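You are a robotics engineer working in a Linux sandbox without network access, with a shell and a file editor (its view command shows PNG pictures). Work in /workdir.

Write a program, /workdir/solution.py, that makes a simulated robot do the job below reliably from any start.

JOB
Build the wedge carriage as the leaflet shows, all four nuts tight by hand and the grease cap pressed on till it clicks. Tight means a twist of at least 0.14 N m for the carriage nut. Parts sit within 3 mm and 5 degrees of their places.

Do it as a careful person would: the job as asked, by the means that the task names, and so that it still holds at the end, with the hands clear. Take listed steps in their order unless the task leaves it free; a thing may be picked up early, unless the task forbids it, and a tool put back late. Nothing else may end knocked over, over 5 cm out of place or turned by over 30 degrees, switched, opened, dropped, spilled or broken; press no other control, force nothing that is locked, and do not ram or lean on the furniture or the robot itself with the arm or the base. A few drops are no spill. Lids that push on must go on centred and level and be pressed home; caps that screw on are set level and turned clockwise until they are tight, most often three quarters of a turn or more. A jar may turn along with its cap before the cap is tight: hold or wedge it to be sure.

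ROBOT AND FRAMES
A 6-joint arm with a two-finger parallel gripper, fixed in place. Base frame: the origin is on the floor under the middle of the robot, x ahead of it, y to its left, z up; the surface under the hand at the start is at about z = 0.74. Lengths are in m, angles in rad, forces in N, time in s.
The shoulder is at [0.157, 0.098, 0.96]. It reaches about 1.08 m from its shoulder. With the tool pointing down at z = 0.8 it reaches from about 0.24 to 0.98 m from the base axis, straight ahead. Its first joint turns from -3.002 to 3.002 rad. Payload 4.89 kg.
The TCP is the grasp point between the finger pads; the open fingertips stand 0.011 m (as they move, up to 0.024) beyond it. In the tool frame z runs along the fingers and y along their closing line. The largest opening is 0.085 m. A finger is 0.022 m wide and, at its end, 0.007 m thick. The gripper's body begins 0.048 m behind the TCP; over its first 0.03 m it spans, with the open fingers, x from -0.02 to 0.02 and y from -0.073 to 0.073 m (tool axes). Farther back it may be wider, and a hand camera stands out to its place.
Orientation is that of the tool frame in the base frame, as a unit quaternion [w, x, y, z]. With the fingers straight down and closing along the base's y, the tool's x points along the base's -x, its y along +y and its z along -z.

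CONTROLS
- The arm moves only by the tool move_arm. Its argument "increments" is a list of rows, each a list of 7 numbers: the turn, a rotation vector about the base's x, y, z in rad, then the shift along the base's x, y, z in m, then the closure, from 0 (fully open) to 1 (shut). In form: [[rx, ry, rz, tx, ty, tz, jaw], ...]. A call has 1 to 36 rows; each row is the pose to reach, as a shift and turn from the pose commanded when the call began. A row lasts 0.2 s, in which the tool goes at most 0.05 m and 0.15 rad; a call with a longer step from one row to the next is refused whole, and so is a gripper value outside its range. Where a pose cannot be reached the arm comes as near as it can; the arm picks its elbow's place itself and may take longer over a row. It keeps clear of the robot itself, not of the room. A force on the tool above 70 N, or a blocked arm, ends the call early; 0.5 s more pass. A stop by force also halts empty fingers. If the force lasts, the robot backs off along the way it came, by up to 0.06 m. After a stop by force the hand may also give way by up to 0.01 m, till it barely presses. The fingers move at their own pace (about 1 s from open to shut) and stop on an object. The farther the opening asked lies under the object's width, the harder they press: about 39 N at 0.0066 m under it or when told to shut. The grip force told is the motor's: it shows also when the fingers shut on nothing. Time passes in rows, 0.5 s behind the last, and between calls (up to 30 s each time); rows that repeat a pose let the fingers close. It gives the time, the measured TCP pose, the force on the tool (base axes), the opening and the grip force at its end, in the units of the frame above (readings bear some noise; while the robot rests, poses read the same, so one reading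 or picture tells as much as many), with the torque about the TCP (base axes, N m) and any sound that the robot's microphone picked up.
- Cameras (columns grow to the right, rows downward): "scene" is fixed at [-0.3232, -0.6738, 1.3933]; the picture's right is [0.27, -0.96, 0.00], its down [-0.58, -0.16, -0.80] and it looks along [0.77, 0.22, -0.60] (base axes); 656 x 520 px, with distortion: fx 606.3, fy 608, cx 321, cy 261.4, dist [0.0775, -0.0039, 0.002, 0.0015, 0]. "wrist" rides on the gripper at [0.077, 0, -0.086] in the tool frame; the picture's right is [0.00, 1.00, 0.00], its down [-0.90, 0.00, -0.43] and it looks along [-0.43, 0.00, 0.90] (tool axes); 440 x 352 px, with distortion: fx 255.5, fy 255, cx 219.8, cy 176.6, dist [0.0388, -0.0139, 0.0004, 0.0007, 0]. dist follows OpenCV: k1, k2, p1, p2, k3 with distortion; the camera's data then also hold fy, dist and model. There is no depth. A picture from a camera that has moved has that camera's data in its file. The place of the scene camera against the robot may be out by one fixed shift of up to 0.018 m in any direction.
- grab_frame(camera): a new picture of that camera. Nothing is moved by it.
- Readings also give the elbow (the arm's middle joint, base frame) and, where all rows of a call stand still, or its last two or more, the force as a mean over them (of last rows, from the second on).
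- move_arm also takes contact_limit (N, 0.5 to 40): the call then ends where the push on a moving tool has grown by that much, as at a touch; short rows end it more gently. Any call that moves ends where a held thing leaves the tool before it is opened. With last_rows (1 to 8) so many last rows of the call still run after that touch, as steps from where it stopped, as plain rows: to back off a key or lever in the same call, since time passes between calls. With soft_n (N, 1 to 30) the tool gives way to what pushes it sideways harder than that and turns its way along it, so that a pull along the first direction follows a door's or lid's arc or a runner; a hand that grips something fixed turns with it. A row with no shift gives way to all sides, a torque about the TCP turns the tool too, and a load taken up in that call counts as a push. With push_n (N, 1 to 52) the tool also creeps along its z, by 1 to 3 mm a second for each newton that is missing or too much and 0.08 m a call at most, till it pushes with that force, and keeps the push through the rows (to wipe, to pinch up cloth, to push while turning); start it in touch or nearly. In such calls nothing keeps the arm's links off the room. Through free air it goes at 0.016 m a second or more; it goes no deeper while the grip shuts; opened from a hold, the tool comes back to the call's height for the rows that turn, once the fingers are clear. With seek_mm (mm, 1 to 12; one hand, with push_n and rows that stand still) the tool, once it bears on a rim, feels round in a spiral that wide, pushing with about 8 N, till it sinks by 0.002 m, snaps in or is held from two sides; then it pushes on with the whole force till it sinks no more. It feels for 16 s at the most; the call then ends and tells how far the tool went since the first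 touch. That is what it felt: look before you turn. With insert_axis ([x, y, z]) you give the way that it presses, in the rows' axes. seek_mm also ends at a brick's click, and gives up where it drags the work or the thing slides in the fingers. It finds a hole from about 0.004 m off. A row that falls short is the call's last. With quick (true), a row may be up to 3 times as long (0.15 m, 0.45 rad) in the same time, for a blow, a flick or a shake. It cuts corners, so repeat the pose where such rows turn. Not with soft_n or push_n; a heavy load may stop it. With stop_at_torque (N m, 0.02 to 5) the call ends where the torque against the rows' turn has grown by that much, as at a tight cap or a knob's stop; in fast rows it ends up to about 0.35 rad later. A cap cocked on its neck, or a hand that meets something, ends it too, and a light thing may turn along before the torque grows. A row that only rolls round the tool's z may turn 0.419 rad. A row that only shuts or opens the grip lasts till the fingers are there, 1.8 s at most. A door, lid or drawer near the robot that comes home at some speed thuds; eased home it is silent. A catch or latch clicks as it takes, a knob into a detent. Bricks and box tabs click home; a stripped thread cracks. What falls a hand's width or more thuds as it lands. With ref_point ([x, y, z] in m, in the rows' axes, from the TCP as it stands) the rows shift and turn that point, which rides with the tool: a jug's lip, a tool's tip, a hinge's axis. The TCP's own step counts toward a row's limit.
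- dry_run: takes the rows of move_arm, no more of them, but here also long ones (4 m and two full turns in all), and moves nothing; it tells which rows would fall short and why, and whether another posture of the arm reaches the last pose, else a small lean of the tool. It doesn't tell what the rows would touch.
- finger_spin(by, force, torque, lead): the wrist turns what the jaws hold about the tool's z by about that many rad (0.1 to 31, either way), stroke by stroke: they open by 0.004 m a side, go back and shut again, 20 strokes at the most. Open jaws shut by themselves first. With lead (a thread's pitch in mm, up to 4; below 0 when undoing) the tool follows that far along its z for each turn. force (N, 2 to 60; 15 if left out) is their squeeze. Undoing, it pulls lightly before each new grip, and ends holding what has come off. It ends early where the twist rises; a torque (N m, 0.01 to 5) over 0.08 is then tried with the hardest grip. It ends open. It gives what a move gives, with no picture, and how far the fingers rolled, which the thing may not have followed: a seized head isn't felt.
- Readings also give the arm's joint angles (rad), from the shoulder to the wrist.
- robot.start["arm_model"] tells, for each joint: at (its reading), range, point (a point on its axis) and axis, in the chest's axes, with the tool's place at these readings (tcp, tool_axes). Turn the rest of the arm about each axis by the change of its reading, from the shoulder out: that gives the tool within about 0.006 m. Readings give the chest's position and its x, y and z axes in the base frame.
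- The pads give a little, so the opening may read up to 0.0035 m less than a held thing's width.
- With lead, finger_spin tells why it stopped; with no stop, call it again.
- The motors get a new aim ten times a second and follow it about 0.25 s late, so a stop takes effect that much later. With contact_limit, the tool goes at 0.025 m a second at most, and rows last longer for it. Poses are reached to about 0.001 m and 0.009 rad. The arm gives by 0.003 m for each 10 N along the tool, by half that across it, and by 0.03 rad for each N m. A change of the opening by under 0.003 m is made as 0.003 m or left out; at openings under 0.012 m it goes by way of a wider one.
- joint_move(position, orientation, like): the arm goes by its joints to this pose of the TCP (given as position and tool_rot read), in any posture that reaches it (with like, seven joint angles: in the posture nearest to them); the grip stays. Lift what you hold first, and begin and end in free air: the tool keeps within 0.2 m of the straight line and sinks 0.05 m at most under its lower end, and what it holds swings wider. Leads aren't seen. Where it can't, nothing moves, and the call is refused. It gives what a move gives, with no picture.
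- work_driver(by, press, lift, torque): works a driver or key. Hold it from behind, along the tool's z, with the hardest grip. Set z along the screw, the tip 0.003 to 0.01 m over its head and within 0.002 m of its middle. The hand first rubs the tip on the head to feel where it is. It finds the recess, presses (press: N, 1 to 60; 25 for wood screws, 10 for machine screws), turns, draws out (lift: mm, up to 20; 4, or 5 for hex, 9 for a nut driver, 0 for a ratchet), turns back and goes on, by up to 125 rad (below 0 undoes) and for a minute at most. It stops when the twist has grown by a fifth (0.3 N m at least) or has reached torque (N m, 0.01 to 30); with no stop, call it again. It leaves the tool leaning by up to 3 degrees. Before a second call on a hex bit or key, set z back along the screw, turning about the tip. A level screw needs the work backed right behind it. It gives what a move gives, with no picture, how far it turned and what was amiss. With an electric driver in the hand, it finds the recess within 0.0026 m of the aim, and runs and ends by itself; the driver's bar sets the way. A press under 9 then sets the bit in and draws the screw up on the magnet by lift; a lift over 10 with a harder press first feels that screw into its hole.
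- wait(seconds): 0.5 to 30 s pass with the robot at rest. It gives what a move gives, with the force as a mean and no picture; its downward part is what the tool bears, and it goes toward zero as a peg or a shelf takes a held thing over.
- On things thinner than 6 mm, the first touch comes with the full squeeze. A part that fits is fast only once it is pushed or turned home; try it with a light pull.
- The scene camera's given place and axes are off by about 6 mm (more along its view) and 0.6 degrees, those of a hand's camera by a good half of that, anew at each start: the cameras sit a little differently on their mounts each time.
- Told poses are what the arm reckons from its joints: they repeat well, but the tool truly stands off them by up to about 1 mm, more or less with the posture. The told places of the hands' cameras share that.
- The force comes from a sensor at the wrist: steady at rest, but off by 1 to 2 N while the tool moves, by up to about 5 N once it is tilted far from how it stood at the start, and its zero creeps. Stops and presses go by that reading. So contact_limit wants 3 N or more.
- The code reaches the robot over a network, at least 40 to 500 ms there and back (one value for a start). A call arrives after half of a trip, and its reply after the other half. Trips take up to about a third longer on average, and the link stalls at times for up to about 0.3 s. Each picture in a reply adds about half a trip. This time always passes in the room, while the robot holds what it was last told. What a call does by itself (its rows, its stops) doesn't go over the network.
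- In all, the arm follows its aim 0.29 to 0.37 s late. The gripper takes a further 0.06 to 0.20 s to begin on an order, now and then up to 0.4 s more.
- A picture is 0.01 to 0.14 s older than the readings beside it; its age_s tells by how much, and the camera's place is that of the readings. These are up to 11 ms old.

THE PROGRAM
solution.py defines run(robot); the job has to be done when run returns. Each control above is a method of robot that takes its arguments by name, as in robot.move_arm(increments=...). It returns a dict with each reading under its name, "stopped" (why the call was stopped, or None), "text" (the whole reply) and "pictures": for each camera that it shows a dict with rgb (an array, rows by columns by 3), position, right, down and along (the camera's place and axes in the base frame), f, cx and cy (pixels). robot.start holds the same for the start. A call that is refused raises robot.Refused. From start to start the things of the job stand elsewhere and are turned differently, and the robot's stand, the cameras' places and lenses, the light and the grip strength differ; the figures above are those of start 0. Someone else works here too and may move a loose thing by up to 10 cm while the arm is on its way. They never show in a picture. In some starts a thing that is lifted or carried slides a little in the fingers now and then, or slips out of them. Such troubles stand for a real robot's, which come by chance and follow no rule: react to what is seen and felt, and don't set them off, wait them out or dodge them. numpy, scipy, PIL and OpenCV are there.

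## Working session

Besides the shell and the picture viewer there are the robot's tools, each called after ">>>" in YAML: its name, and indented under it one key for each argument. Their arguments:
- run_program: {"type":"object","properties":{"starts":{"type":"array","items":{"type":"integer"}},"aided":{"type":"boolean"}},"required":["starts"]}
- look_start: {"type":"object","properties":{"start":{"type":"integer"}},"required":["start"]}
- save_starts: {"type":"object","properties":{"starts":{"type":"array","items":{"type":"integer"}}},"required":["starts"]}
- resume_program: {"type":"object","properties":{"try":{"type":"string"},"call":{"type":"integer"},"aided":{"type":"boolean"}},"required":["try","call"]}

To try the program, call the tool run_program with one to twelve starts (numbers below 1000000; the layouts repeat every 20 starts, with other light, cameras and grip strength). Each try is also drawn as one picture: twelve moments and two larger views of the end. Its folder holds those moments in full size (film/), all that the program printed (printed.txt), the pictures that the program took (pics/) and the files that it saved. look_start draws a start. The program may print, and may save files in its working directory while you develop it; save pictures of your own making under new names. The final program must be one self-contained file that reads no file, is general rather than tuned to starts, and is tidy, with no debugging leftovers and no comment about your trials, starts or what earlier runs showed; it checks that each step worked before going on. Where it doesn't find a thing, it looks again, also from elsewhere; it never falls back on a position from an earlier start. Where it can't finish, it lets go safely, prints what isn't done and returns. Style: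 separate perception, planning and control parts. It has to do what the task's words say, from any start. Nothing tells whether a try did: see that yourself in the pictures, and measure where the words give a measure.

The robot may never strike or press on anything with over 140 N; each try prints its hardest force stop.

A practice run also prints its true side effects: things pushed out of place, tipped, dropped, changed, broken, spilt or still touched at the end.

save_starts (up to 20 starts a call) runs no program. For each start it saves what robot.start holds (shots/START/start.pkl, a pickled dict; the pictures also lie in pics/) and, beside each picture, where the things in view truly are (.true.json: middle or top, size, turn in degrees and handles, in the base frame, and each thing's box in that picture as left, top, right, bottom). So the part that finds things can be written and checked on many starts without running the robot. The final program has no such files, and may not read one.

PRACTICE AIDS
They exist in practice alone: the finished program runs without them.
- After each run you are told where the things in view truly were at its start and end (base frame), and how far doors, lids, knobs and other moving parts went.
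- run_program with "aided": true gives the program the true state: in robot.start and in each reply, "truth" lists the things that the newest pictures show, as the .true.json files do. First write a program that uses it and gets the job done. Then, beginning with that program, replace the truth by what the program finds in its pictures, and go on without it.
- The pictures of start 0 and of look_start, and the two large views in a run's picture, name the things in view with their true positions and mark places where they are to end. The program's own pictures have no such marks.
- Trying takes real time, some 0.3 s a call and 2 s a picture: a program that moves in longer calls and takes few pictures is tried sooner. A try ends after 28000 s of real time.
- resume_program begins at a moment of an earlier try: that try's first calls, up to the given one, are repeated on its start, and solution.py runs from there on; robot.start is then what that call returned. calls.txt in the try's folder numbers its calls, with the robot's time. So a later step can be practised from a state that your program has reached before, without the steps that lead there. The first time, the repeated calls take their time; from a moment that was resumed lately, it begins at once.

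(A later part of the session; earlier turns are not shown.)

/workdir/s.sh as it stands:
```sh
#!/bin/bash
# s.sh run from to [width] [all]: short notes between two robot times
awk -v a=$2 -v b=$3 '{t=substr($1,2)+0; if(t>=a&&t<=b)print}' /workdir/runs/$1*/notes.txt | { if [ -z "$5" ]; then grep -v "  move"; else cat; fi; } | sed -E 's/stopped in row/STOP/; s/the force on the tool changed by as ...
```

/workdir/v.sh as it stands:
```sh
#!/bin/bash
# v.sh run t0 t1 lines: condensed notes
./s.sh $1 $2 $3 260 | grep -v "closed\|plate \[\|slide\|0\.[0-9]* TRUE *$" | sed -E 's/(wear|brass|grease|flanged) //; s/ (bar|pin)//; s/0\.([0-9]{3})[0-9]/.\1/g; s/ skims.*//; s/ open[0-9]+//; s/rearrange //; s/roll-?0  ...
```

```bash
cd /workdir; ./v.sh 032_start442 1000 1400 26 170; echo; ./v.sh 033_start444 860 1400 26 170; grep -h -E "pressed|push_n': (25|50|52)" runs/03[23]*/notes.txt | cut -c1-110
```

```text
[1016s p0] SLOT 5 shim real 848 cpu 1
[1027s p3] search shim 0.08 
[1037s p6] search shim 0.19 0.48@73(.313,-.519,.766) 
[1054s p9] search shim 0.08 0.91@0(.302,-.489,.740) 
[1054s p9] shim dragging None
[1054s p9] shim regrasp None
[1066s p12] search nut 0.06 0.87@0(.216,-.406,.745) 
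[1066s p12] clear away nut w17 lean0 mid[ 7. -0. 21.] -> lean0 tilt0 low-1.2 at[ 0.287 -0.368]
[1078s p12] reached [ 0.4 -0.4 0.1 -1.6 1.2 4. ] [-1.7 -0.5 1.9]
[1088s p12] set down [ 0.5 -0.1 1.5 -0.1 2.8 1.3] [-1.5 -0.8 1.8] 0.87@0(.287,-.360,.745)
[1103s p15] search shim 0.08 0.95@0(.302,-.489,.740) 
[1103s p15] shim dragging (([ .302, -.489, .765]), ([-.072, 0.08 , 0. ]))
[1124s p15] dragged [-71. 77. -6.] of [-73. 80. 0.] [ 2.9 -3.4 15.3]
[1136s p18] search shim 0.08 0.94@0(.230,-.410,.740) 
[1147s p18] reached [ 0.3 -0.7 -1.8 2.3 3.6 -0.9] [-2.3 -0.7 2.3]
[1149s p19] picked shim w .025 at [-10.24 -0.25 23.52] 0.98 173 shift 0.6
[1157s p20] entering [0. 0.] False 39.4 inside 40.0 [-2.2 -0.8 1.8]
[1162s p23] entering [0. 0.] False 39.1 inside 40.0 [-2. -0.8 1.4]
[1165s p24] down 11.4 [-1.4 -1.1 1.8]
[1179s p24] touch True 0.42 [-1.6 -1. 2.1]
[1179s p24] SLOT 6 spacer real 1023 cpu 19
[1191s p27] search spacer 0.08 0.90@0(.583,-.171,.749) 
[1201s p27] reached [ 0.3 -0.4 -0.1 0. 0. -7. ] [-1.8 -0.8 1.5]
[1203s p28] picked spacer w .025 at [ 0.53 0.09 22.2 ] 0.94 215 shift 0.6
[1211s p29] entering [0. 0.] True 40.2 inside 38.5 [-1.9 -1.1 -3. ]
[1214s p30] entering [0. 0.] False 37.2 inside 38.5 [-1.4 -1.1 -3.1]

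[864s p0] SLOT 3 dowel real 493 cpu 1
[1064s p53] search dowel 0.19 0.50@59(.305,-.247,.749) 0.45@80(.322,-.228,.745) 
[1081s p56] search dowel 0.06 
[1097s p59] search dowel 0.06 0.41@90(.371,-.268,.745) 
[1112s p62] search dowel 0.06 0.43@60(.426,-.231,.765) 
[1128s p65] search dowel 0.19 0.50@22(.442,-.104,.755) 0.47@90(.457,-.092,.745) 0.43@15(.408,-.127,.755) 
[1145s p68] search dowel 0.06 
[1162s p71] search dowel 0.06 
[1177s p74] search dowel 0.06 
[1194s p77] search dowel 0.19 0.54@77(.737,-.017,.764) 
[1210s p80] search dowel 0.06 
[1222s p83] search dowel 0.19 0.47@42(.553,-.350,.767) 0.46@87(.412,-.413,.752) 0.40@42(.546,-.355,.773) 
[1238s p86] search dowel 0.06 
[1252s p89] search dowel 0.06 
[1269s p92] search dowel 0.06 
[1284s p95] search dowel 0.19 0.62@87(.656,-.530,.743) 
[1302s p98] search dowel 0.06 0.59@90(.654,-.528,.745) 0.54@41(.651,-.519,.752) 
[1319s p101] search dowel 0.19 0.43@87(.280,-.280,.746) 0.41@0(.187,-.585,.768) 
[1335s p104] search dowel 0.06 
[1352s p107] search dowel 0.06 
[1364s p110] search dowel 0.19 0.41@0(.683,-.489,.754) 0.41@0(.752,-.104,.754) 0.40@73(.552,-.351,.760) 
[1379s p113] search dowel 0.06 0.55@80(.650,-.524,.744) 0.41@74(.656,-.530,.747) 0.40@0(.732,-.453,.754) 
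[1396s p116] search dowel 0.06 0.65@90(.655,-.529,.745) 
[1396s p116] dowel regrasp None
[1396s p116] dowel dragging (([ .650, -.523, .773]), ([-.013, .033, 0. ]))
[2399s p99]      move 15 {'push_n': 25.0} None F [-4.6  5.7 24.5] w 0.0213 off [-0.  -0.7 -1.4 -0.2  3.4  2.2]
[2403s p99]      move 15 {'push_n': 50} None F [-9.1 12.9 49.8] w 0.0209 off [-0.3  0.3  1.8 -0.6 -6.3  1.8] 
[2403s p99]    pressed 0.69 [-9.1 12.9 49.8]
[2449s p104]      move 15 {'push_n': 25.0} None F [-4.5  6.3 26.6] w 0.0 off [ 0.   0.  -1.9 -0.5  3.7  0.2] [
[2453s p104]      move 15 {'push_n': 50} None F [-7.6 12.4 50.6] w 0.0 off [ 0.   0.1 10.  -2.6 -1.   0. ] 
[2453s p104]    pressed 0.1 [-7.6 12.4 50.6]
[1605s p130]      move 15 {'push_n': 25.0} None F [-0.1  2.9 23.8] w 0.0 off [ 0.9 -0.6 -1.9 -6.  -2.4 -1.3] 
[1608s p130]      move 15 {'push_n': 50} None F [-6.9  9.2 49.6] w 0.0 off [-0.3  0.5  5.   0.8  1.9 -0. ] 
[1608s p130]    pressed 0.5 [-6.9  9.2 49.6]
[3096s p244]      move 15 {'push_n': 25.0} None F [-3.2  4.6 25.4] w 0.0217 off [-0.2 -0.1 -0.1 -0.7 -1.7  1.4
[3100s p244]      move 15 {'push_n': 50} None F [-6.1 10.6 50.4] w 0.0201 off [ 0.6  0.5  9.9  0.8  1.9 -0. ] 
[3100s p244]    pressed 0.65 [-6.1 10.6 50.4]
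[3168s p253]      move 15 {'push_n': 25.0} None F [-2.4  5.3 25.8] w 0.0 off [ 0.3 -0.4 -1.7 -2.   0.4  0.1] [
[3171s p253]      move 15 {'push_n': 50} None F [-4.7 10.9 51.5] w 0.0 off [0.  0.1 9.7 0.  0.  0. ] 
[3171s p253]    pressed 0.2 [-4.7 10.9 51.5]
```

```bash
cd /workdir; mv resume.txt resume_old.txt; ./build.sh final; cmp final.py solution.py && wc solution.py; awk 'length>120' solution.py; grep -n -E "note\(|#dev|keep\(|open\(|pickle|truth|checkpoint|restore" solution.py; sed -n 1,95p solution.py; sed -n 175,484p src/b_see.py
```

```text
  2327  13935 111167 solution.py
"""Builds the wedge carriage: pads, dowels, shims, spacers, keepers, washers, nuts, bush, cap.

Sections: geometry, the parts, perception, planning, control, the job.
Lengths are in m and angles in rad. A pose is a 4 x 4 matrix; a part's frame has its origin in
the middle of its underside, z along its axis and x along its length.
"""
import contextlib
import copy
import functools
import itertools
from dataclasses import dataclass, replace

import cv2
import numpy as np
from scipy import ndimage
from scipy.spatial.transform import Rotation

MM = 0.001
DEG = np.pi / 180
UP = np.array([0.0, 0.0, 1.0])
SIDES = (-1, 1)


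# ======================================================================================
# Geometry
# ======================================================================================

def turn(vector):
    return Rotation.from_rotvec(vector).as_matrix()


def turn_of(axes):
    return Rotation.from_matrix(axes).as_rotvec()


def unit(vector):
    return vector / (np.linalg.norm(vector) + 1e-12)


def turn_between(a, b):
    """The shortest turn, as a vector, from one direction to another."""
    axis = np.cross(a, b)
    return unit(axis) * np.arctan2(np.linalg.norm(axis), a @ b)


def make_pose(place=(0, 0, 0), axes=None):
    pose = np.eye(4)
    pose[:3, 3] = place
    if axes is not None:
        pose[:3, :3] = axes
    return pose


def flat_pose(x, y, z, yaw=0.0):
    return make_pose((x, y, z), turn(yaw * UP))


def shifted(pose, by):
    return make_pose(pose[:3, 3] + by, pose[:3, :3])


def carry(pose, points):
    """Points given in a pose's frame, in the frame around it."""
    return np.asarray(points) @ pose[:3, :3].T + pose[:3, 3]


def inverse(pose):
    return make_pose(-pose[:3, 3] @ pose[:3, :3], pose[:3, :3].T)


def difference(pose, other):
    """The shift and the turn that lead from the other pose to this one."""
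    return np.r_[(pose - other)[:3, 3], turn_of(pose[:3, :3] @ other[:3, :3].T)]


def heading(yaw):
    return np.array([np.cos(yaw), np.sin(yaw), 0.0])


def bearing(vector):
    return float(np.arctan2(vector[1], vector[0]))


def wrap(angle, period=2 * np.pi):
    return (angle + period / 2) % period - period / 2


def apart(a, b):
    """The distance of two points, seen from above."""
    return float(np.hypot(a[0] - b[0], a[1] - b[1]))


def ring(radius, z, x=0.0, y=0.0, corners=32):
    angles = np.arange(corners) * 2 * np.pi / corners
    return np.c_[x + radius * np.cos(angles), y + radius * np.sin(angles), np.full(corners, z)]
    colour = sum(sample(picture.rgb, line + k * sideways, cv2.INTER_CUBIC) for k in (-1, 0, 1)) / 3
    tone = sum(sample(picture.tone, line + k * sideways) for k in (-0.7, 0.7)) / 2
    strength = np.linalg.norm(colour[:, 8:-2] - colour[:, 2:-8], axis=2)
    cues = np.array([f.cue for f in faces])[face]
    suits = (((tone[:, :-10] - tone[:, 10:]) * cues[:, None]).sum(2) > 0.06) | ~cues.any(1)[:, None]
    offsets = offsets[5:-5]
    before, here, after = strength[:, :-2], strength[:, 1:-1], strength[:, 2:]
    peaks = (here >= before) & (here > after) & (here > 6) & suits[:, 1:-1]
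    worth = peaks * here * np.exp(-0.5 * (offsets[1:-1] / reach) ** 2)
    best, rows = worth.argmax(1), np.arange(len(points))
    a, b, c = before[rows, best], here[rows, best], after[rows, best]
    offset = offsets[1:-1][best] + 0.125 * (a - c) / np.minimum(a - 2 * b + c, -1e-6)
    hit = worth[rows, best] > 0
    return Edges(points[hit], (pixels + offset[:, None] * normals)[hit], normals[hit], face[hit], face, total)


def nudged(pose, change, pivot=(0, 0, 0)):
    """A pose shifted by change[:3] and turned by change[3:] about a point of its own."""
    centre = carry(pose, pivot)
    axes = turn(change[3:])
    return make_pose(centre + change[:3] + axes @ (pose[:3, 3] - centre), axes @ pose[:3, :3])


def robust_solve(errors, count, softness):
    """Gauss-Newton over unknowns scaled to their expected size; far-off errors count little."""
    x = np.zeros(count)
    for _ in range(4):
        now = errors(x)
        slope = np.column_stack([(errors(x + 1e-3 * step) - now) / 1e-3 for step in np.eye(count)])
        weight = 1 / (1 + (now / softness) ** 2)
        x -= np.linalg.solve(slope.T @ (slope * weight[:, None]) + np.eye(count), slope.T @ (weight * now) + x)
    return x


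@dataclass
class Fit:
    pose: np.ndarray
    match: float        # the share of the outline in view that lies on edges
    worst: float        # the same for the face that does worst
    seen: float         # the share of the outline that is in view
    points: int         # how many points of it are

    @property
    def worth(self):
        return (0.7 * self.match + 0.3 * self.worst) * min(1.0, 0.4 + self.seen, 0.5 + self.points / 70)


def fit_shape(faces, pose, pictures, spread, reaches=(6, 3, 1.5, 1.5)):
    """Moves a pose till the outline lies on the edges; spread says how free its six axes are."""
    if not pictures:
        return Fit(pose, 0.0, 0.0, 0.0, 0)
    spread = np.asarray(spread, float)
    free = np.diag(spread)[:, spread > 0]
    pivot = faces[0].corners.mean(0)
    start, change = pose, np.zeros(free.shape[1])
    for reach in reaches:
        edges = [find_edges(faces, pose, picture, reach) for picture in pictures]

        def errors(x):
            tried = nudged(start, free @ (change + x), pivot)
            return np.concatenate([e.errors(p, tried) for e, p in zip(edges, pictures)] + [change + x])

        change = change + robust_solve(errors, len(change), max(0.35, reach / 4))
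        pose = nudged(start, free @ change, pivot)
    good = np.concatenate([e.face[abs(e.errors(p, pose)) < 0.9] for e, p in zip(edges, pictures)])
    tried = np.concatenate([e.tried for e in edges])
    shares = [np.sum(good == k) / np.sum(tried == k) for k in set(tried) if np.sum(tried == k) >= 8]
    return Fit(pose, len(good) / max(len(tried), 1), min(shares, default=0.0),
               len(tried) / max(sum(e.total for e in edges), 1), len(tried))


def fit_mount(plate, pictures):
    """The camera's true pose on the hand, and the plate's, from pictures of the plate."""
    mount = inverse(pictures[0].tool) @ pictures[0].pose
    spread = np.array([0.01, 0.01, 0.004, 0, 0, 0.05, 0.01, 0.01, 0.01, 0.02, 0.02, 0.02])
    for reach in (8, 5, 3, 1.5, 1.5):
        edges = [find_edges(PLATE.faces, plate, picture, reach) for picture in pictures]

        def errors(x):
            there, camera = nudged(plate, (x * spread)[:6]), nudged(mount, (x * spread)[6:])
            return np.concatenate([e.errors(p, there, p.tool @ camera) for e, p in zip(edges, pictures)])

        change = robust_solve(errors, 12, max(0.35, reach / 3)) * spread
        plate, mount = nudged(plate, change[:6]), nudged(mount, change[6:])
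        for picture in pictures:
            picture.pose = picture.tool @ mount
    good = sum(np.sum(abs(e.errors(p, plate)) < 0.9) for e, p in zip(edges, pictures))
    return mount, plate, good / sum(len(e.tried) for e in edges)


# ---- maps of the bench ----------------------------------------------------------------

def ramp(value, low, high):
    return np.clip((value - low) / (high - low), 0, 1)


def colours(tone):
    """How much each pixel is of each colour, from 0 to 1."""
    warmth, redness, lightness = tone[..., 0], tone[..., 1], tone[..., 2]
    lit = ramp(lightness, -1.5, -1.0)
    red = ramp(redness, 0.25, 0.45)
    return {"blue": ramp(-warmth, 0.5, 0.62),
            "grey": ramp(-warmth, 0.14, 0.34) * lit,
            "white": ramp(-warmth, 0.2, 0.34) * ramp(lightness, 0.1, 0.4),
            "red": red,
            "gold": ramp(warmth, 0.16, 0.36) * (1 - red) * lit,
            "wood": ramp(-abs(warmth), -0.22, -0.13) * (1 - red) * lit,
            "lit": lit}


class TopView:
    """Pictures laid over each other on one level, so that what lies on that level is sharp."""

    def __init__(self, pictures, centre, half, z, cell):
        self.z, self.cell = z, cell
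        self.corner, self.size = np.asarray(centre[:2]) - half, int(2 * half / cell)
        total = {name: np.zeros((self.size, self.size), np.float32) for name in colours(np.zeros(3))}
        weights = np.zeros((self.size, self.size), np.float32)
        for picture in pictures:
            reach = 1.5 * (picture.place[2] - z)
            low, high = (np.clip((picture.place[:2] + side * reach - self.corner) / cell, 0, self.size).astype(int)
                         for side in SIDES)
            if (high - low).min() < 2:
                continue
            area = np.s_[low[1]:high[1], low[0]:high[0]]
            points = self.place_of(*np.mgrid[area])
            pixels, distance = picture.project(points), np.linalg.norm(points - picture.place, axis=2)
            weight = picture.shows(pixels) * (0.3 / distance) ** 4
            weights[area] += weight
            for name, value in colours(sample(picture.tone, pixels)).items():
                total[name][area] += weight * value
        self.maps = {name: np.float16(value / (weights + 1e-12)) for name, value in total.items()}

    def place_of(self, row, column):
        return np.stack([self.corner[0] + column * self.cell, self.corner[1] + row * self.cell, self.z + 0.0 * row], -1)

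    def places(self, every=1):
        return self.place_of(*np.mgrid[:self.size:every, :self.size:every])

    def outline(self):
        """That of the bench, as far as it shows."""
        labels, _ = ndimage.label(ndimage.binary_opening(self.maps["wood"] > 0.5, iterations=3))
        cells = np.argwhere(labels == np.bincount(labels[labels > 0]).argmax())
        return cv2.convexHull(np.float32(self.place_of(*cells.T)[:, :2]))

    def inland(self, place):
        """How far a place lies within the bench's edges."""
        return cv2.pointPolygonTest(self.outline, tuple(place[:2].tolist()), True)

    def footprint(self, hulls, yaw):
        """For a square of cells about their origin, how far each is from these convex pieces."""
        half = int((max(np.hypot(*h[:, :2].T).max() for h in hulls) + 0.014) / self.cell) + 1
        outside = np.ones((2 * half + 1, 2 * half + 1), np.uint8)
        for hull in hulls:
            cells = carry(flat_pose(0, 0, 0, yaw), hull)[:, :2] / self.cell + half
            cv2.fillConvexPoly(outside, cv2.convexHull(np.round(cells * 16).astype(np.int32)), 0, shift=4)
        return ndimage.distance_transform_edt(outside) * self.cell

    def mean(self, colour, mask, against=None):
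        """Round each cell, how much of a mask is of this colour, less that of another mask."""
        kernel = mask / mask.sum() - (0 if against is None else against / against.sum())
        return cv2.filter2D(np.float32(self.maps[colour]), -1, np.float32(kernel), borderType=cv2.BORDER_CONSTANT)

    def peaks(self, scores_for, yaws, least, distance, most):
        """(score, place, yaw) where the best of several yaws' scores peaks, best first and no two close."""
        best, best_yaw = np.zeros((2, self.size, self.size), np.float32)
        for yaw in yaws:
            scores = scores_for(yaw)
            best_yaw[scores > best] = yaw
            np.maximum(best, scores, out=best)
        found = []
        while best.max() > least and len(found) < most:
            row, column = np.unravel_index(best.argmax(), best.shape)
            found.append((float(best[row, column]), self.place_of(row, column), float(best_yaw[row, column])))
            cv2.circle(best, (int(column), int(row)), int(distance / self.cell), 0, -1)
        return found

    def contrast(self, hulls, colour, yaw):
        """Round each cell, how much more a footprint is of this colour than what surrounds it."""
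        away = self.footprint(hulls, yaw)
        return self.mean(colour, away == 0, (away > 0.003) & (away < 0.011))


# ---- parts that lie anyhow ------------------------------------------------------------

def strangeness(picture, things):
    """How little each pixel looks like the bench or a known thing that is there, from 0 to 1."""
    def oddness(change, grain):
        return np.maximum(ramp(np.hypot(change[..., 0], 1.5 * change[..., 1]), grain, 2.2 * grain),
                          ramp(change[..., 2], 0.3, 0.55))

    tone = cv2.GaussianBlur(picture.tone, (0, 0), 0.8)
    strange, hidden, areas = oddness(tone, 0.12), picture.free == 0, {}
    slabs = [(solid.corners, thing.kind) for thing in things for solid in thing.solids
             if not solid.round and thing.kind is not LEAFLET]
    for corners, kind in sorted(slabs, key=lambda slab: -slab[0][:, 2].max()):
        own, near = areas.setdefault(kind, np.zeros((2, *hidden.shape), bool))
        own |= picture.covered([corners], 0) & ~hidden
        near |= picture.covered([corners]) & ~ndimage.binary_erosion(hidden, iterations=2)
        hidden |= own
    seams = np.zeros_like(hidden)
    for kind, (own, near) in areas.items():
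        if own.any():
            seams |= ndimage.binary_dilation(own, iterations=3) & ~ndimage.binary_erosion(own, iterations=3)
            change = np.maximum(tone[near] - np.median(tone[own], 0), 0 if kind is PLATE else -np.inf)
            odd = oddness(change, 0.055 if kind in (PLATE, PAD) else 0.12)
            strange[near] = np.minimum(strange[near], odd * (1 - colours(tone[near])["red"] * (kind is KEEPER)))
    strange[seams] = cv2.morphologyEx(strange, cv2.MORPH_OPEN, np.ones((5, 5)))[seams]
    motley = [solid.corners for thing in things for solid in thing.solids if solid.round or thing.kind is LEAFLET]
    if carry(inverse(things[0].pose), picture.place)[1] < PLATE_LABEL[0, 1]:
        motley.append(carry(things[0].pose, PLATE_LABEL))
    strange *= ~picture.covered(motley, 1) * np.where(picture.covered(marks(things), 1), colours(tone)["lit"], 1)
    return np.maximum(strange, unevenness(picture, things))


def unevenness(picture, things):
    """The same for the plate's smooth top, on which steel shows by its edges alone."""
    plate = things[0]
    others = [solid.corners for solid in plate.solids[2:] + [solid for thing in things[1:] for solid in thing.solids]]
    top, boss = (picture.covered([solid.corners[4:]], 0) for solid in plate.solids[:2])
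    clear = ~picture.covered(others + marks(things), 0) & (picture.free > 0)
    bare = ndimage.binary_erosion(top & clear, iterations=3) | ndimage.binary_erosion(boss & ~top & clear, iterations=4)
    edges = abs(ndimage.gaussian_laplace(picture.tone[..., 2], 1.0))
    grain = max(4 * np.median(np.r_[edges[bare], 0]), 0.008)
    return ramp(cv2.GaussianBlur(ramp(edges, grain, 2.5 * grain) * bare, (0, 0), 2.5), 0.08, 0.3) * bare


def marks(things):
    return [carry(thing.pose, face.corners) for thing in things for face in thing.faces if face.mark]


def attitudes(kind):
    """Axes that come near every way in which a part can lie, in groups that are hard to tell apart."""
    if kind.is_bar:
        return [[turn(yaw * UP) @ turn((0, pitch, 0)) @ turn((roll, 0, 0))
                 for yaw in np.arange(0, 180, 5) * DEG for pitch in np.arange(-32, 33, 8) * DEG]
                for roll in np.arange(-60, 91, 30) * DEG]
    return [[turn(yaw * UP) @ turn((0, tilt, 0)) @ turn(spin * DEG * UP)]
            for tilt in np.linspace(0, np.pi, 9)[:5 if kind.reversible else 9]
            for yaw in np.linspace(0, 2 * np.pi, int(14 * np.sin(tilt)) + 1, endpoint=False)
            for spin in ((0, 30) if kind is NUT else (0,))]


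@functools.lru_cache(maxsize=None)
def probes(kind):
    """Points about a part's middle, in it and round it, with weights that tell the two apart."""
    reach = abs(kind.corners - (0, 0, kind.height / 2)).max(0)
    spread = np.random.default_rng(0).uniform(-1, 1, (20000, 3)) * (reach + 7 * MM)
    depth = np.min([solid.distances(spread + (0, 0, kind.height / 2)) for solid in kind.body], 0)
    inner, outer = spread[depth < -0.5 * MM][:80], spread[(depth > 4 * MM) & (depth < 7 * MM)][:80]
    return np.vstack([inner, outer]), np.r_[np.full(len(inner), 1 / len(inner)), np.full(len(outer), -0.7 / len(outer))]


class Cloud:
    """For cells over the bench, how far the pictures agree that a stray part of some kind is there."""

    def __init__(self, kind, pictures, layout, centre, half, cell):
        self.kind, self.cell = kind, cell
        self.corner = np.r_[np.asarray(centre[:2]) - half, BENCH_Z - 2 * cell]
        size = int(2 * half / cell)
        cells = np.mgrid[:int(0.085 / cell), :size, :size].reshape(3, -1, size)
        points = np.float32(self.corner + cell * np.moveaxis(cells[::-1], 0, -1))
        total, count = np.zeros((2, *points.shape[:2]), np.float32)
        for picture in pictures:
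            likeness = strangeness(picture, layout.things()) * np.maximum(colours(picture.tone)[kind.colour], 0.5)
            pixels = picture.project(points)
            shown = picture.shows(pixels)
            total += shown * sample(np.float32(likeness), pixels)
            count += shown
        values = (total / np.maximum(count, 2)) ** 2
        for solid in layout.solids():
            near = ((points > solid.corners.min(0)) & (points < solid.corners.max(0))).all(-1)
            values[near] *= (solid.distances(points[near]) > -MM) | layout.in_holes(points[near])
        self.values = values.reshape(-1, size, size)

    def _steps(self, offsets):
        size = self.values.shape[1]
        return np.round(np.asarray(offsets) / self.cell).astype(int) @ (1, size, size * size)

    def scores(self, middles, axes):
        """How well a part with these axes fills the cloud about each of these points."""
        points, weights = probes(self.kind)
        index = self._steps(middles - self.corner)[:, None] + self._steps(points @ axes.T)
        return self.values.take(index, mode="clip") @ weights

    def seeds(self, most):
        """The places where it is densest, no two on the same part."""
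        core, around = round(8 * MM / self.cell), round((2 * self.kind.width + 0.03) / self.cell)
        density = np.subtract(*(ndimage.uniform_filter(self.values, size) for size in (core, (core, around, around))))
        flat, found = density.max(0), []
        while flat.max() > 0.04 and len(found) < most:
            row, column = np.unravel_index(flat.argmax(), flat.shape)
            found.append(self.corner + self.cell * np.array([column, row, density[:, row, column].argmax()]))
            cv2.circle(flat, (int(column), int(row)), int((0.045 if self.kind.is_bar else 0.018) / self.cell), 0, -1)
        return found

    def guesses(self, seed):
        """For each group of attitudes the part that best fills the cloud at a seed; the likest of them."""
        steps = np.arange(-66, 67, 6) if self.kind.is_bar else (-6, -3, 0, 3, 6)
        across = (-4, 0, 4) if self.kind.is_bar else steps
        offsets = np.array(list(itertools.product(steps, across, across))) * MM
        found = []
        for group in attitudes(self.kind):
            scores = np.array([self.scores(seed + offsets @ axes.T, axes) for axes in group])
            which, where = np.unravel_index(scores.argmax(), scores.shape)
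            place = seed + group[which] @ (offsets[where] - self.kind.height / 2 * UP)
            found.append(Thing(self.kind, make_pose(place, group[which]), float(scores.max())))
        best = sorted(found, key=lambda thing: -thing.worth)[:10]
        return best + [thing for thing in found if abs(thing.pose[2, 2]) > 0.99 and thing not in best]
```

```bash
cd /workdir; python - <<'E'
import ast,re
src=open('solution.py').read(); tree=ast.parse(src)
names=set()
for n in ast.walk(tree):
    if isinstance(n,(ast.FunctionDef,ast.ClassDef)): names.add(n.name)
    if isinstance(n,(ast.Import,ast.ImportFrom)): names|={a.asname or a.name for a in n.names}
for n in tree.body:
    if isinstance(n,ast.Assign): names|={x.id for t in n.targets for x in ast.walk(t) if isinstance(x,ast.Name)}
print('used once:',[k for k in sorted(names) if len(re.findall(r'\b'+re.escape(k)+r'\b',src))<2])
# locals that are set and never read; names that are never defined
import builtins,symtable
for f in ast.walk(tree):
    if isinstance(f,ast.FunctionDef):
        st={x.id for x in ast.walk(f) if isinstance(x,ast.Name) and isinstance(x.ctx,ast.Store)}|{a.arg for a in f.args.args}
        ld={x.id for x in ast.walk(f) if isinstance(x,ast.Name) and isinstance(x.ctx,ast.Load)}
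        if st-ld-{'_','self'}: print(f.name,'unused',st-ld-{'_','self'})
import solution
def walk(t):
    for s in t.get_symbols():
        if s.is_global() and s.is_referenced() and not hasattr(solution,s.get_name()) and not hasattr(builtins,s.get_name()): print('undefined',t.get_name(),s.get_name())
    for c in t.get_children(): walk(c)
walk(symtable.symtable(src,'s','exec'))
E
```

```text
used once: ['run']
undefined top i
undefined top j
undefined top y
undefined top at
undefined top side
undefined top pitch
undefined top roll
```

>>> run_program:
  starts: [500,501,502,503,504,505]
  aided: false

```text
start 500: the program ran to its end; ended at 2174 s after 767 calls; force stops 0; side effects: none; picture: runs/034_start500/film.png
truly, at the start (base frame, m): carriage plate middle [0.486, -0.4, 0.769], turned -134.0 degrees; wear pad middle [0.686, -0.463, 0.746], turned -77.0 degrees; dowel pin middle [0.456, -0.226, 0.754], turned -49.0 degrees; brass shim middle [0.32, -0.695, 0.763], turned -45.0 degrees; spacer bar middle [0.65, -0.301, 0.749], turned -136.0 degrees; keeper bar middle [0.652, -0.187, 0.745], turned -156.0 degrees; thick washer middle [0.303, -0.559, 0.764], turned -135.0 degrees; thick washer middle [0.264, -0.599, 0.764], turned -135.0 degrees; wear pad middle [0.905, -0.262, 0.746], turned -145.0 degrees; dowel pin middle [0.16, -0.749, 0.754], turned 44.0 degrees; brass shim middle [0.359, -0.733, 0.763], turned -45.0 degrees; spacer bar middle [0.793, -0.292, 0.749], turned 27.0 degrees; keeper bar middle [0.783, -0.094, 0.745], turned 37.0 degrees; thick washer middle [0.224, -0.639, 0.764], turned -135.0 degrees; thick washer middle [0.185, -0.678, 0.764], turned -135.0 degrees; flanged bush middle [0.352, -0.824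, 0.751], turned 110.0 degrees
truly, at the end (base frame, m): carriage plate middle [0.486, -0.4, 0.769], turned -134.0 degrees; wear pad middle [0.517, -0.331, 0.757], turned -134.0 degrees; spacer bar middle [0.393, -0.462, 0.766], turned -134.0 degrees; keeper bar middle [0.399, -0.456, 0.78], turned -133.0 degrees; thick washer middle [0.358, -0.428, 0.787], turned -112.0 degrees; thick washer middle [0.507, -0.272, 0.787], turned -89.0 degrees; wear pad middle [0.418, -0.435, 0.757], turned -134.0 degrees; spacer bar middle [0.542, -0.305, 0.766], turned 46.0 degrees; keeper bar middle [0.537, -0.311, 0.78], turned 47.0 degrees; thick washer middle [0.428, -0.494, 0.787], turned -89.0 degrees; thick washer middle [0.577, -0.338, 0.787], turned -89.0 degrees; flanged bush middle [0.54, -0.452, 0.752], turned 54.0 degrees; carriage nut middle [0.507, -0.272, 0.795], turned 161.0 degrees; carriage nut middle [0.428, -0.494, 0.795], turned 98.0 degrees; carriage nut middle [0.358, -0.428, 0.795], turned 101.0 degrees; carriage nut middle [0.577, -0.338, 0.795], turned 159.0 degrees
the wear pad has slipped out of the fingers
the wear pad didn't go in
the dowel pin has slipped out of the fingers
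The wedge carriage is built.

start 501: the program ran to its end; ended at 1925 s after 719 calls; force stops 0; side effects: none; picture: runs/034_start501/film.png
truly, at the start (base frame, m): carriage plate middle [0.365, -0.47, 0.769], turned -130.0 degrees; wear pad middle [0.603, -0.35, 0.746], turned -43.0 degrees; dowel pin middle [0.369, -0.805, 0.754], turned 155.0 degrees; brass shim middle [0.258, -0.744, 0.763], turned -40.0 degrees; spacer bar middle [0.471, -0.297, 0.749], turned -147.0 degrees; keeper bar middle [0.756, -0.117, 0.745], turned -172.0 degrees; thick washer middle [0.229, -0.61, 0.764], turned -130.0 degrees; thick washer middle [0.193, -0.653, 0.764], turned -130.0 degrees; wear pad middle [0.626, -0.456, 0.746], turned 75.0 degrees; dowel pin middle [0.054, -0.82, 0.754], turned -93.0 degrees; brass shim middle [0.299, -0.779, 0.763], turned -40.0 degrees; spacer bar middle [0.494, -0.211, 0.749], turned 30.0 degrees; keeper bar middle [0.592, -0.163, 0.745], turned 15.0 degrees; thick washer middle [0.157, -0.696, 0.764], turned -130.0 degrees; thick washer middle [0.121, -0.738, 0.764], turned -130.0 degrees; flanged bush middle [0.095, -0.6, 0.751], turned -4.0 degrees
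truly, at the end (base frame, m): carriage plate middle [0.365, -0.47, 0.769], turned -130.0 degrees; wear pad middle [0.392, -0.399, 0.757], turned 50.0 degrees; keeper bar middle [0.41, -0.378, 0.78], turned 50.0 degrees; thick washer middle [0.452, -0.402, 0.787], turned -78.0 degrees; thick washer middle [0.312, -0.567, 0.787], turned -79.0 degrees; wear pad middle [0.299, -0.508, 0.757], turned 50.0 degrees; keeper bar middle [0.282, -0.53, 0.78], turned -130.0 degrees; thick washer middle [0.379, -0.34, 0.787], turned -80.0 degrees; flanged bush middle [0.422, -0.518, 0.752], turned -84.0 degrees; carriage nut middle [0.452, -0.402, 0.795], turned -15.0 degrees; carriage nut middle [0.312, -0.567, 0.795], turned -16.0 degrees; carriage nut middle [0.379, -0.34, 0.795], turned -74.0 degrees; grease cap middle [0.399, -0.546, 0.767], turned -55.0 degrees; carriage parts board middle [0.211, -0.705, 0.755], turned -130.0 degrees; leaflet middle [0.655, -0.706, 0.873], turned -141.0 degrees
the spacer bar isn't between the fingers as it should be
The wedge carriage is built.

start 502: the program ran to its end; ended at 1820 s after 666 calls; force stops 0; side effects: none; picture: runs/034_start502/film.png
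truly, at the start (base frame, m): carriage plate middle [0.455, -0.441, 0.769], turned -137.0 degrees; wear pad middle [0.692, -0.294, 0.746], turned 143.0 degrees; dowel pin middle [0.291, -0.387, 0.754], turned 2.0 degrees; brass shim middle [0.285, -0.66, 0.763], turned -45.0 degrees; spacer bar middle [0.527, -0.226, 0.749], turned 42.0 degrees; keeper bar middle [0.637, -0.121, 0.745], turned -138.0 degrees; thick washer middle [0.268, -0.524, 0.764], turned -135.0 degrees; thick washer middle [0.228, -0.564, 0.764], turned -135.0 degrees; wear pad middle [0.686, -0.413, 0.746], turned 139.0 degrees; dowel pin middle [0.55, -0.577, 0.754], turned 124.0 degrees; brass shim middle [0.323, -0.698, 0.763], turned -45.0 degrees; spacer bar middle [0.583, -0.172, 0.749], turned -134.0 degrees; keeper bar middle [0.817, -0.119, 0.745], turned 31.0 degrees; thick washer middle [0.189, -0.603, 0.764], turned -135.0 degrees; thick washer middle [0.149, -0.643, 0.764], turned -135.0 degrees; flanged bush middle [0.446, -0.664, 0.751], turned 31.0 degrees
truly, at the end (base frame, m): carriage plate middle [0.455, -0.441, 0.769], turned -138.0 degrees; wear pad middle [0.385, -0.472, 0.757], turned 42.0 degrees; spacer bar middle [0.518, -0.35, 0.766], turned 43.0 degrees; keeper bar middle [0.365, -0.491, 0.78], turned -137.0 degrees; thick washer middle [0.55, -0.385, 0.787], turned -113.0 degrees; thick washer middle [0.485, -0.314, 0.787], turned -92.0 degrees; wear pad middle [0.491, -0.374, 0.757], turned -138.0 degrees; spacer bar middle [0.359, -0.496, 0.766], turned -137.0 degrees; keeper bar middle [0.512, -0.356, 0.78], turned 42.0 degrees; thick washer middle [0.391, -0.531, 0.787], turned -94.0 degrees; thick washer middle [0.326, -0.461, 0.787], turned -92.0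 degrees; flanged bush middle [0.506, -0.497, 0.752], turned -33.0 degrees; carriage nut middle [0.326, -0.461, 0.795], turned 99.0 degrees; carriage nut middle [0.485, -0.315, 0.795], turned 39.0 degrees; carriage nut middle [0.391, -0.531, 0.795], turned -23.0 degrees; carriage nut middle [0.55, -0.385, 0.795], turned 37.0 degrees
the wear pad has slipped out of the fingers
The wedge carriage is built.

start 503: the program ran to its end; ended at 1943 s after 673 calls; force stops 2, the hardest at 82 N; side effects: none; picture: runs/034_start503/film.png
truly, at the start (base frame, m): carriage plate middle [0.476, -0.34, 0.769], turned 46.0 degrees; wear pad middle [0.835, -0.157, 0.746], turned 54.0 degrees; dowel pin middle [0.187, -0.686, 0.754], turned -27.0 degrees; brass shim middle [0.307, -0.582, 0.763], turned -42.0 degrees; spacer bar middle [0.341, -0.195, 0.749], turned 145.0 degrees; keeper bar middle [0.618, -0.017, 0.745], turned -133.0 degrees; thick washer middle [0.245, -0.489, 0.764], turned -132.0 degrees; wear pad middle [0.666, -0.155, 0.746], turned -30.0 degrees; dowel pin middle [0.115, -0.615, 0.754], turned -132.0 degrees; brass shim middle [0.347, -0.618, 0.763], turned -42.0 degrees; spacer bar middle [0.722, 0.04, 0.749], turned -75.0 degrees; keeper bar middle [0.546, -0.082, 0.745], turned -111.0 degrees; thick washer middle [0.208, -0.531, 0.764], turned -132.0 degrees; thick washer middle [0.171, -0.573, 0.764], turned -132.0 degrees; flanged bush middle [0.134, -0.394, 0.751], turned 10.0 degrees; carriage nut middle [0.222, -0.45, 0.759], turned 31.0 degrees
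truly, at the end (base frame, m): carriage plate middle [0.476, -0.34, 0.769], turned 46.0 degrees; wear pad middle [0.444, -0.41, 0.757], turned 46.0 degrees; brass shim middle [0.419, -0.436, 0.757], turned 46.0 degrees; spacer bar middle [0.569, -0.28, 0.766], turned -134.0 degrees; keeper bar middle [0.563, -0.286, 0.78], turned 46.0 degrees; thick washer middle [0.384, -0.402, 0.787], turned -108.0 degrees; thick washer middle [0.534, -0.247, 0.787], turned -84.0 degrees; wear pad middle [0.543, -0.306, 0.757], turned -134.0 degrees; brass shim middle [0.568, -0.28, 0.757], turned 46.0 degrees; spacer bar middle [0.419, -0.436, 0.766], turned -134.0 degrees; keeper bar middle [0.425, -0.43, 0.78], turned -134.0 degrees; thick washer middle [0.603, -0.313, 0.787], turned -84.0 degrees; thick washer middle [0.453, -0.469, 0.787], turned -85.0 degrees; flanged bush middle [0.422, -0.289, 0.752], turned -28.0 degrees; carriage nut middle [0.454, -0.469, 0.795], turned 43.0 degrees; carriage nut middle [0.603, -0.313, 0.795], turned 103.0 degrees
The wedge carriage is built.

start 504: the program ran to its end; ended at 1861 s after 720 calls; force stops 1, the hardest at 72 N; side effects: none; picture: runs/034_start504/film.png
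truly, at the start (base frame, m): carriage plate middle [0.47, -0.363, 0.769], turned 136.0 degrees; wear pad middle [0.704, -0.242, 0.746], turned 148.0 degrees; dowel pin middle [0.33, -0.421, 0.754], turned -132.0 degrees; brass shim middle [0.32, -0.624, 0.763], turned -45.0 degrees; spacer bar middle [0.558, -0.217, 0.749], turned -129.0 degrees; keeper bar middle [0.591, -0.132, 0.745], turned 25.0 degrees; thick washer middle [0.303, -0.489, 0.764], turned -135.0 degrees; thick washer middle [0.264, -0.528, 0.764], turned -135.0 degrees; wear pad middle [0.826, -0.317, 0.746], turned 42.0 degrees; dowel pin middle [0.306, -0.372, 0.754], turned -48.0 degrees; brass shim middle [0.359, -0.663, 0.763], turned -45.0 degrees; spacer bar middle [0.741, -0.034, 0.749], turned -173.0 degrees; keeper bar middle [0.839, -0.166, 0.745], turned 93.0 degrees; thick washer middle [0.224, -0.568, 0.764], turned -135.0 degrees; thick washer middle [0.185, -0.607, 0.764], turned -135.0 degrees; flanged bush middle [0.407, -0.733, 0.751], turned 107.0 degrees
truly, at the end (base frame, m): carriage plate middle [0.47, -0.363, 0.769], turned 136.0 degrees; wear pad middle [0.436, -0.295, 0.757], turned -44.0 degrees; spacer bar middle [0.41, -0.27, 0.766], turned 136.0 degrees; keeper bar middle [0.56, -0.415, 0.78], turned -44.0 degrees; thick washer middle [0.598, -0.386, 0.787], turned -110.0 degrees; thick washer middle [0.443, -0.235, 0.787], turned -88.0 degrees; wear pad middle [0.539, -0.395, 0.757], turned -44.0 degrees; brass shim middle [0.566, -0.42, 0.757], turned -44.0 degrees; spacer bar middle [0.566, -0.42, 0.766], turned 136.0 degrees; keeper bar middle [0.415, -0.275, 0.78], turned 136.0 degrees; thick washer middle [0.376, -0.305, 0.787], turned -89.0 degrees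; flanged bush middle [0.418, -0.417, 0.752], turned 79.0 degrees; carriage nut middle [0.443, -0.235, 0.795], turned -16.0 degrees; carriage nut middle [0.532, -0.454, 0.795], turned -20.0 degrees; carriage nut middle [0.376, -0.305, 0.795], turned -140.0 degrees; carriage nut middle [0.598, -0.385, 0.795], turned 103.0 degrees
the keeper bar has slipped out of the fingers
the flanged bush has slipped out of the fingers
The wedge carriage is built.

start 505: the program ran to its end; ended at 1996 s after 681 calls; force stops 0; side effects: none; picture: runs/034_start505/film.png
truly, at the start (base frame, m): carriage plate middle [0.421, -0.378, 0.769], turned -135.0 degrees; wear pad middle [0.628, -0.301, 0.746], turned -68.0 degrees; dowel pin middle [0.179, -0.406, 0.754], turned 102.0 degrees; brass shim middle [0.277, -0.62, 0.763], turned -45.0 degrees; spacer bar middle [0.34, -0.25, 0.749], turned 125.0 degrees; keeper bar middle [0.572, -0.1, 0.745], turned -123.0 degrees; thick washer middle [0.26, -0.484, 0.764], turned -135.0 degrees; thick washer middle [0.22, -0.524, 0.764], turned -135.0 degrees; wear pad middle [0.773, -0.234, 0.746], turned 18.0 degrees; dowel pin middle [0.471, -0.502, 0.754], turned 147.0 degrees; brass shim middle [0.315, -0.658, 0.763], turned -45.0 degrees; spacer bar middle [0.486, -0.161, 0.749], turned -111.0 degrees; keeper bar middle [0.695, -0.039, 0.745], turned -135.0 degrees; thick washer middle [0.181, -0.563, 0.764], turned -135.0 degrees; thick washer middle [0.141, -0.603, 0.764], turned -135.0 degrees; flanged bush middle [0.048, -0.575, 0.751], turned 87.0 degrees
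truly, at the end (base frame, m): carriage plate middle [0.421, -0.378, 0.769], turned -135.0 degrees; wear pad middle [0.353, -0.412, 0.757], turned -135.0 degrees; spacer bar middle [0.48, -0.284, 0.766], turned -135.0 degrees; keeper bar middle [0.474, -0.29, 0.78], turned 45.0 degrees; thick washer middle [0.446, -0.25, 0.787], turned -114.0 degrees; thick washer middle [0.513, -0.318, 0.787], turned -90.0 degrees; wear pad middle [0.454, -0.31, 0.757], turned 45.0 degrees; spacer bar middle [0.327, -0.437, 0.766], turned -135.0 degrees; keeper bar middle [0.333, -0.431, 0.78], turned -135.0 degrees; thick washer middle [0.293, -0.403, 0.787], turned -90.0 degrees; thick washer middle [0.361, -0.471, 0.787], turned -90.0 degrees; flanged bush middle [0.474, -0.431, 0.752], turned 89.0 degrees; carriage nut middle [0.445, -0.25, 0.795], turned -138.0 degrees; carriage nut middle [0.361, -0.471, 0.795], turned 97.0 degrees; carriage nut middle [0.293, -0.403, 0.795], turned -79.0 degrees; carriage nut middle [0.513, -0.318, 0.795], turned -21.0 degrees
The wedge carriage is built.
```

```bash
cd /workdir; cmp final.py solution.py && md5sum solution.py; ls runs/034_start503 runs/034_start503/film; head -3 runs/034_start503/calls.txt; grep -v -E "s (move_arm|grab_frame|finger_spin)$" runs/034_start50[34]/calls.txt | head; ls runs/034_start503/pics | wc -l;  ls runs/034_start503/pics | tail -4
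```

```text
5851c16b18af45a510d8c691b29094d0  solution.py
runs/034_start503:
calls.txt
film
film.png
pics
printed.txt
solution.py

runs/034_start503/film:
00_0s.png
01_52s.png
02_92s.png
03_151s.png
04_272s.png
05_386s.png
06_594s.png
07_782s.png
08_962s.png
09_1305s.png
10_1587s.png
11_1943s.png
1 0.9 s move_arm
2 2.0 s move_arm
3 4.4 s move_arm
322
719_wrist.json
719_wrist.png
723_wrist.json
723_wrist.png
```

View /workdir/runs/034_start503/film.png

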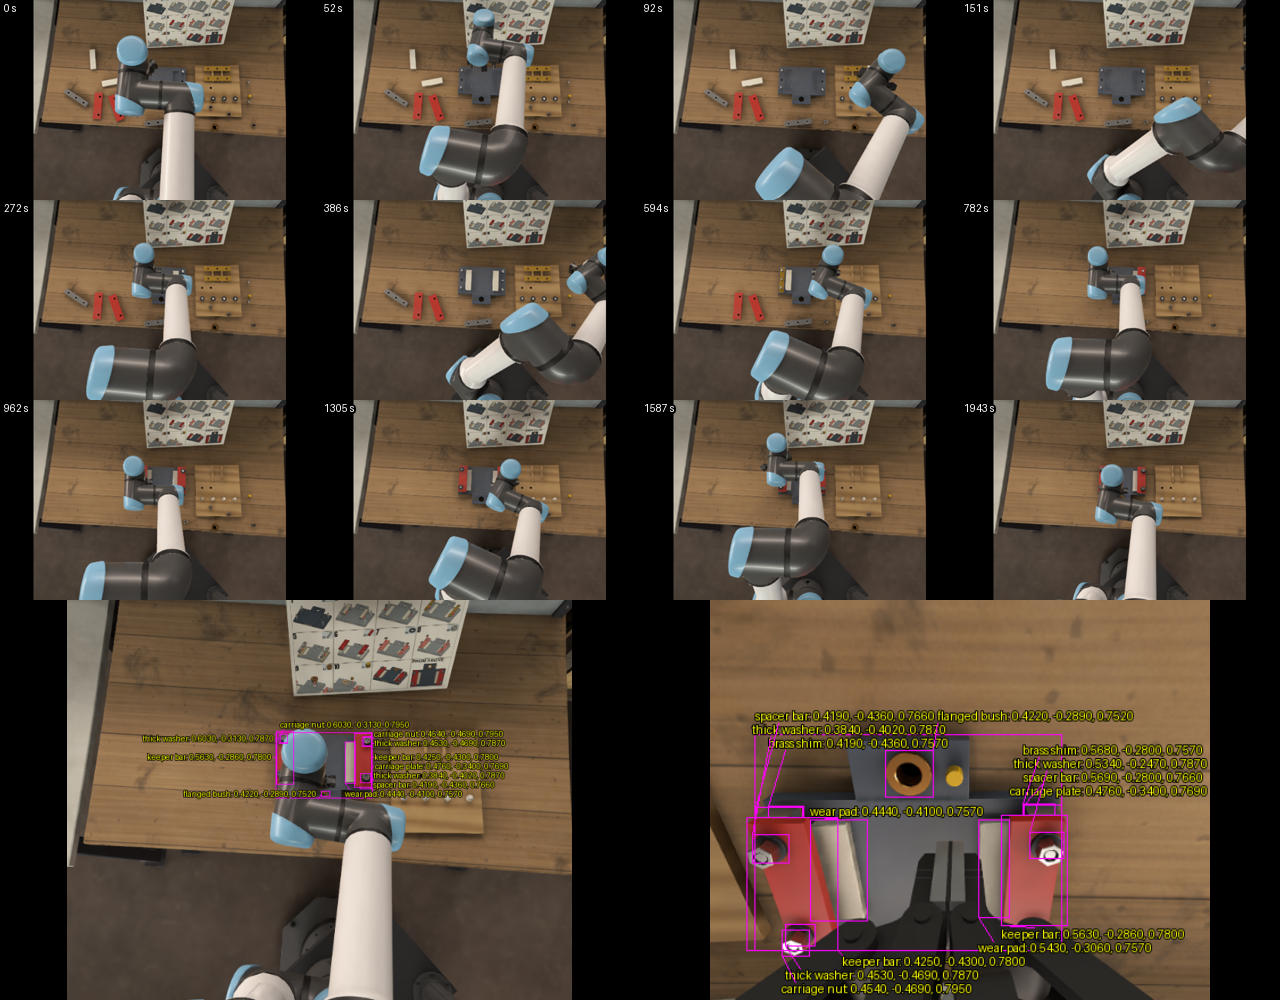

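```bash
cd /workdir; cat > tmp/t1.py <<'E'
import sys
for d in sys.argv[1:]:
    c=[l.split() for l in open(f'runs/{d}/calls.txt')]; t=[0]+[float(x[1]) for x in c]
    runs=[];cur=[]
    for i,x in enumerate(c):
        if x[3]=='move_arm': cur.append(i)
        else:
            if len(cur)>=10: runs.append(cur)
            cur=[]
    runs.append(cur); print(d)
    for r in runs[2:5]+runs[-2:]: print(' ',c[r[0]][0],t[r[0]],' '.join(f'{t[i+1]-t[i]:.1f}' for i in r))
E
python tmp/t1.py 034_start503 034_start504 034_start502
```

```text
034_start503
  195 405.3 2.0 17.5 1.8 1.5 1.4 4.4 1.0 2.3 1.4 3.8 3.9 1.6 5.2
  225 485.6 3.2 1.4 1.7 1.4 1.2 4.0 1.1 2.8 1.7 1.6 3.5
  253 542.7 2.9 1.3 1.4 1.2 4.3 1.0 2.8 1.9 1.6 4.2
  632 1832.8 2.0 17.4 1.6 1.5 1.4 4.0 1.1 2.2 1.6 3.8 3.3 2.1 1.6 5.3
  661 1911.7 2.1 7.0 1.4 1.5 1.2 2.2 1.1 2.2 1.7 3.8 3.8 1.6 1.3
034_start504
  182 310.2 1.8 3.6 1.1 1.2 1.3 2.0 0.9 2.0 1.9 3.6 3.6 1.5 4.3
  210 363.1 1.8 17.2 1.5 1.3 1.2 2.0 0.9 2.1 1.3 3.7 3.6 1.5 4.8
  240 432.1 2.8 1.2 1.3 1.0 3.9 0.8 2.7 1.6 1.4 3.9
  680 1783.3 1.9 7.7 1.2 1.3 1.0 1.7 0.8 2.1 1.7 3.6 1.7 1.5 4.2
  708 1838.6 1.8 1.2 1.0 1.3 1.0 2.1 0.8 2.1 1.5 3.7 3.6 1.5 1.0
034_start502
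  187 352.6 1.8 17.3 1.5 1.3 1.2 4.3 0.9 2.1 1.7 3.7 3.7 1.4 4.3
  215 423.1 1.8 16.9 1.3 1.3 1.2 4.3 0.9 2.0 1.8 3.6 3.7 1.5 3.8
  245 494.3 2.8 1.2 1.3 1.0 4.3 0.9 2.7 1.6 1.5 4.3
  626 1727.8 1.8 17.3 1.7 1.2 1.3 3.9 0.8 2.2 1.8 3.7 3.6 1.3 3.2
  654 1796.7 1.7 1.3 1.2 1.3 1.0 2.1 0.9 2.1 1.5 3.6 3.7 1.7 1.0
```

```bash
cd /workdir; cat > tmp/ends.py <<'E'
import sys,cv2,numpy as np,glob
ims=[]
for s in sys.argv[1:]:
    f=cv2.imread(glob.glob(f'runs/*_start{s}/film.png')[-1]); im=np.hstack([f[600:1000,140:500],f[600:1000,710:1210]]).copy()
    cv2.putText(im,s,(5,390),0,0.9,(0,255,0),2); ims.append(im)
ims+=[0*ims[0]]*(len(ims)%2)
cv2.imwrite('tmp/a.png',np.vstack([np.hstack(ims[i:i+2]) for i in range(0,len(ims),2)]))
E
python tmp/ends.py 500 501 502 504 505
```

```text
(no output)
```

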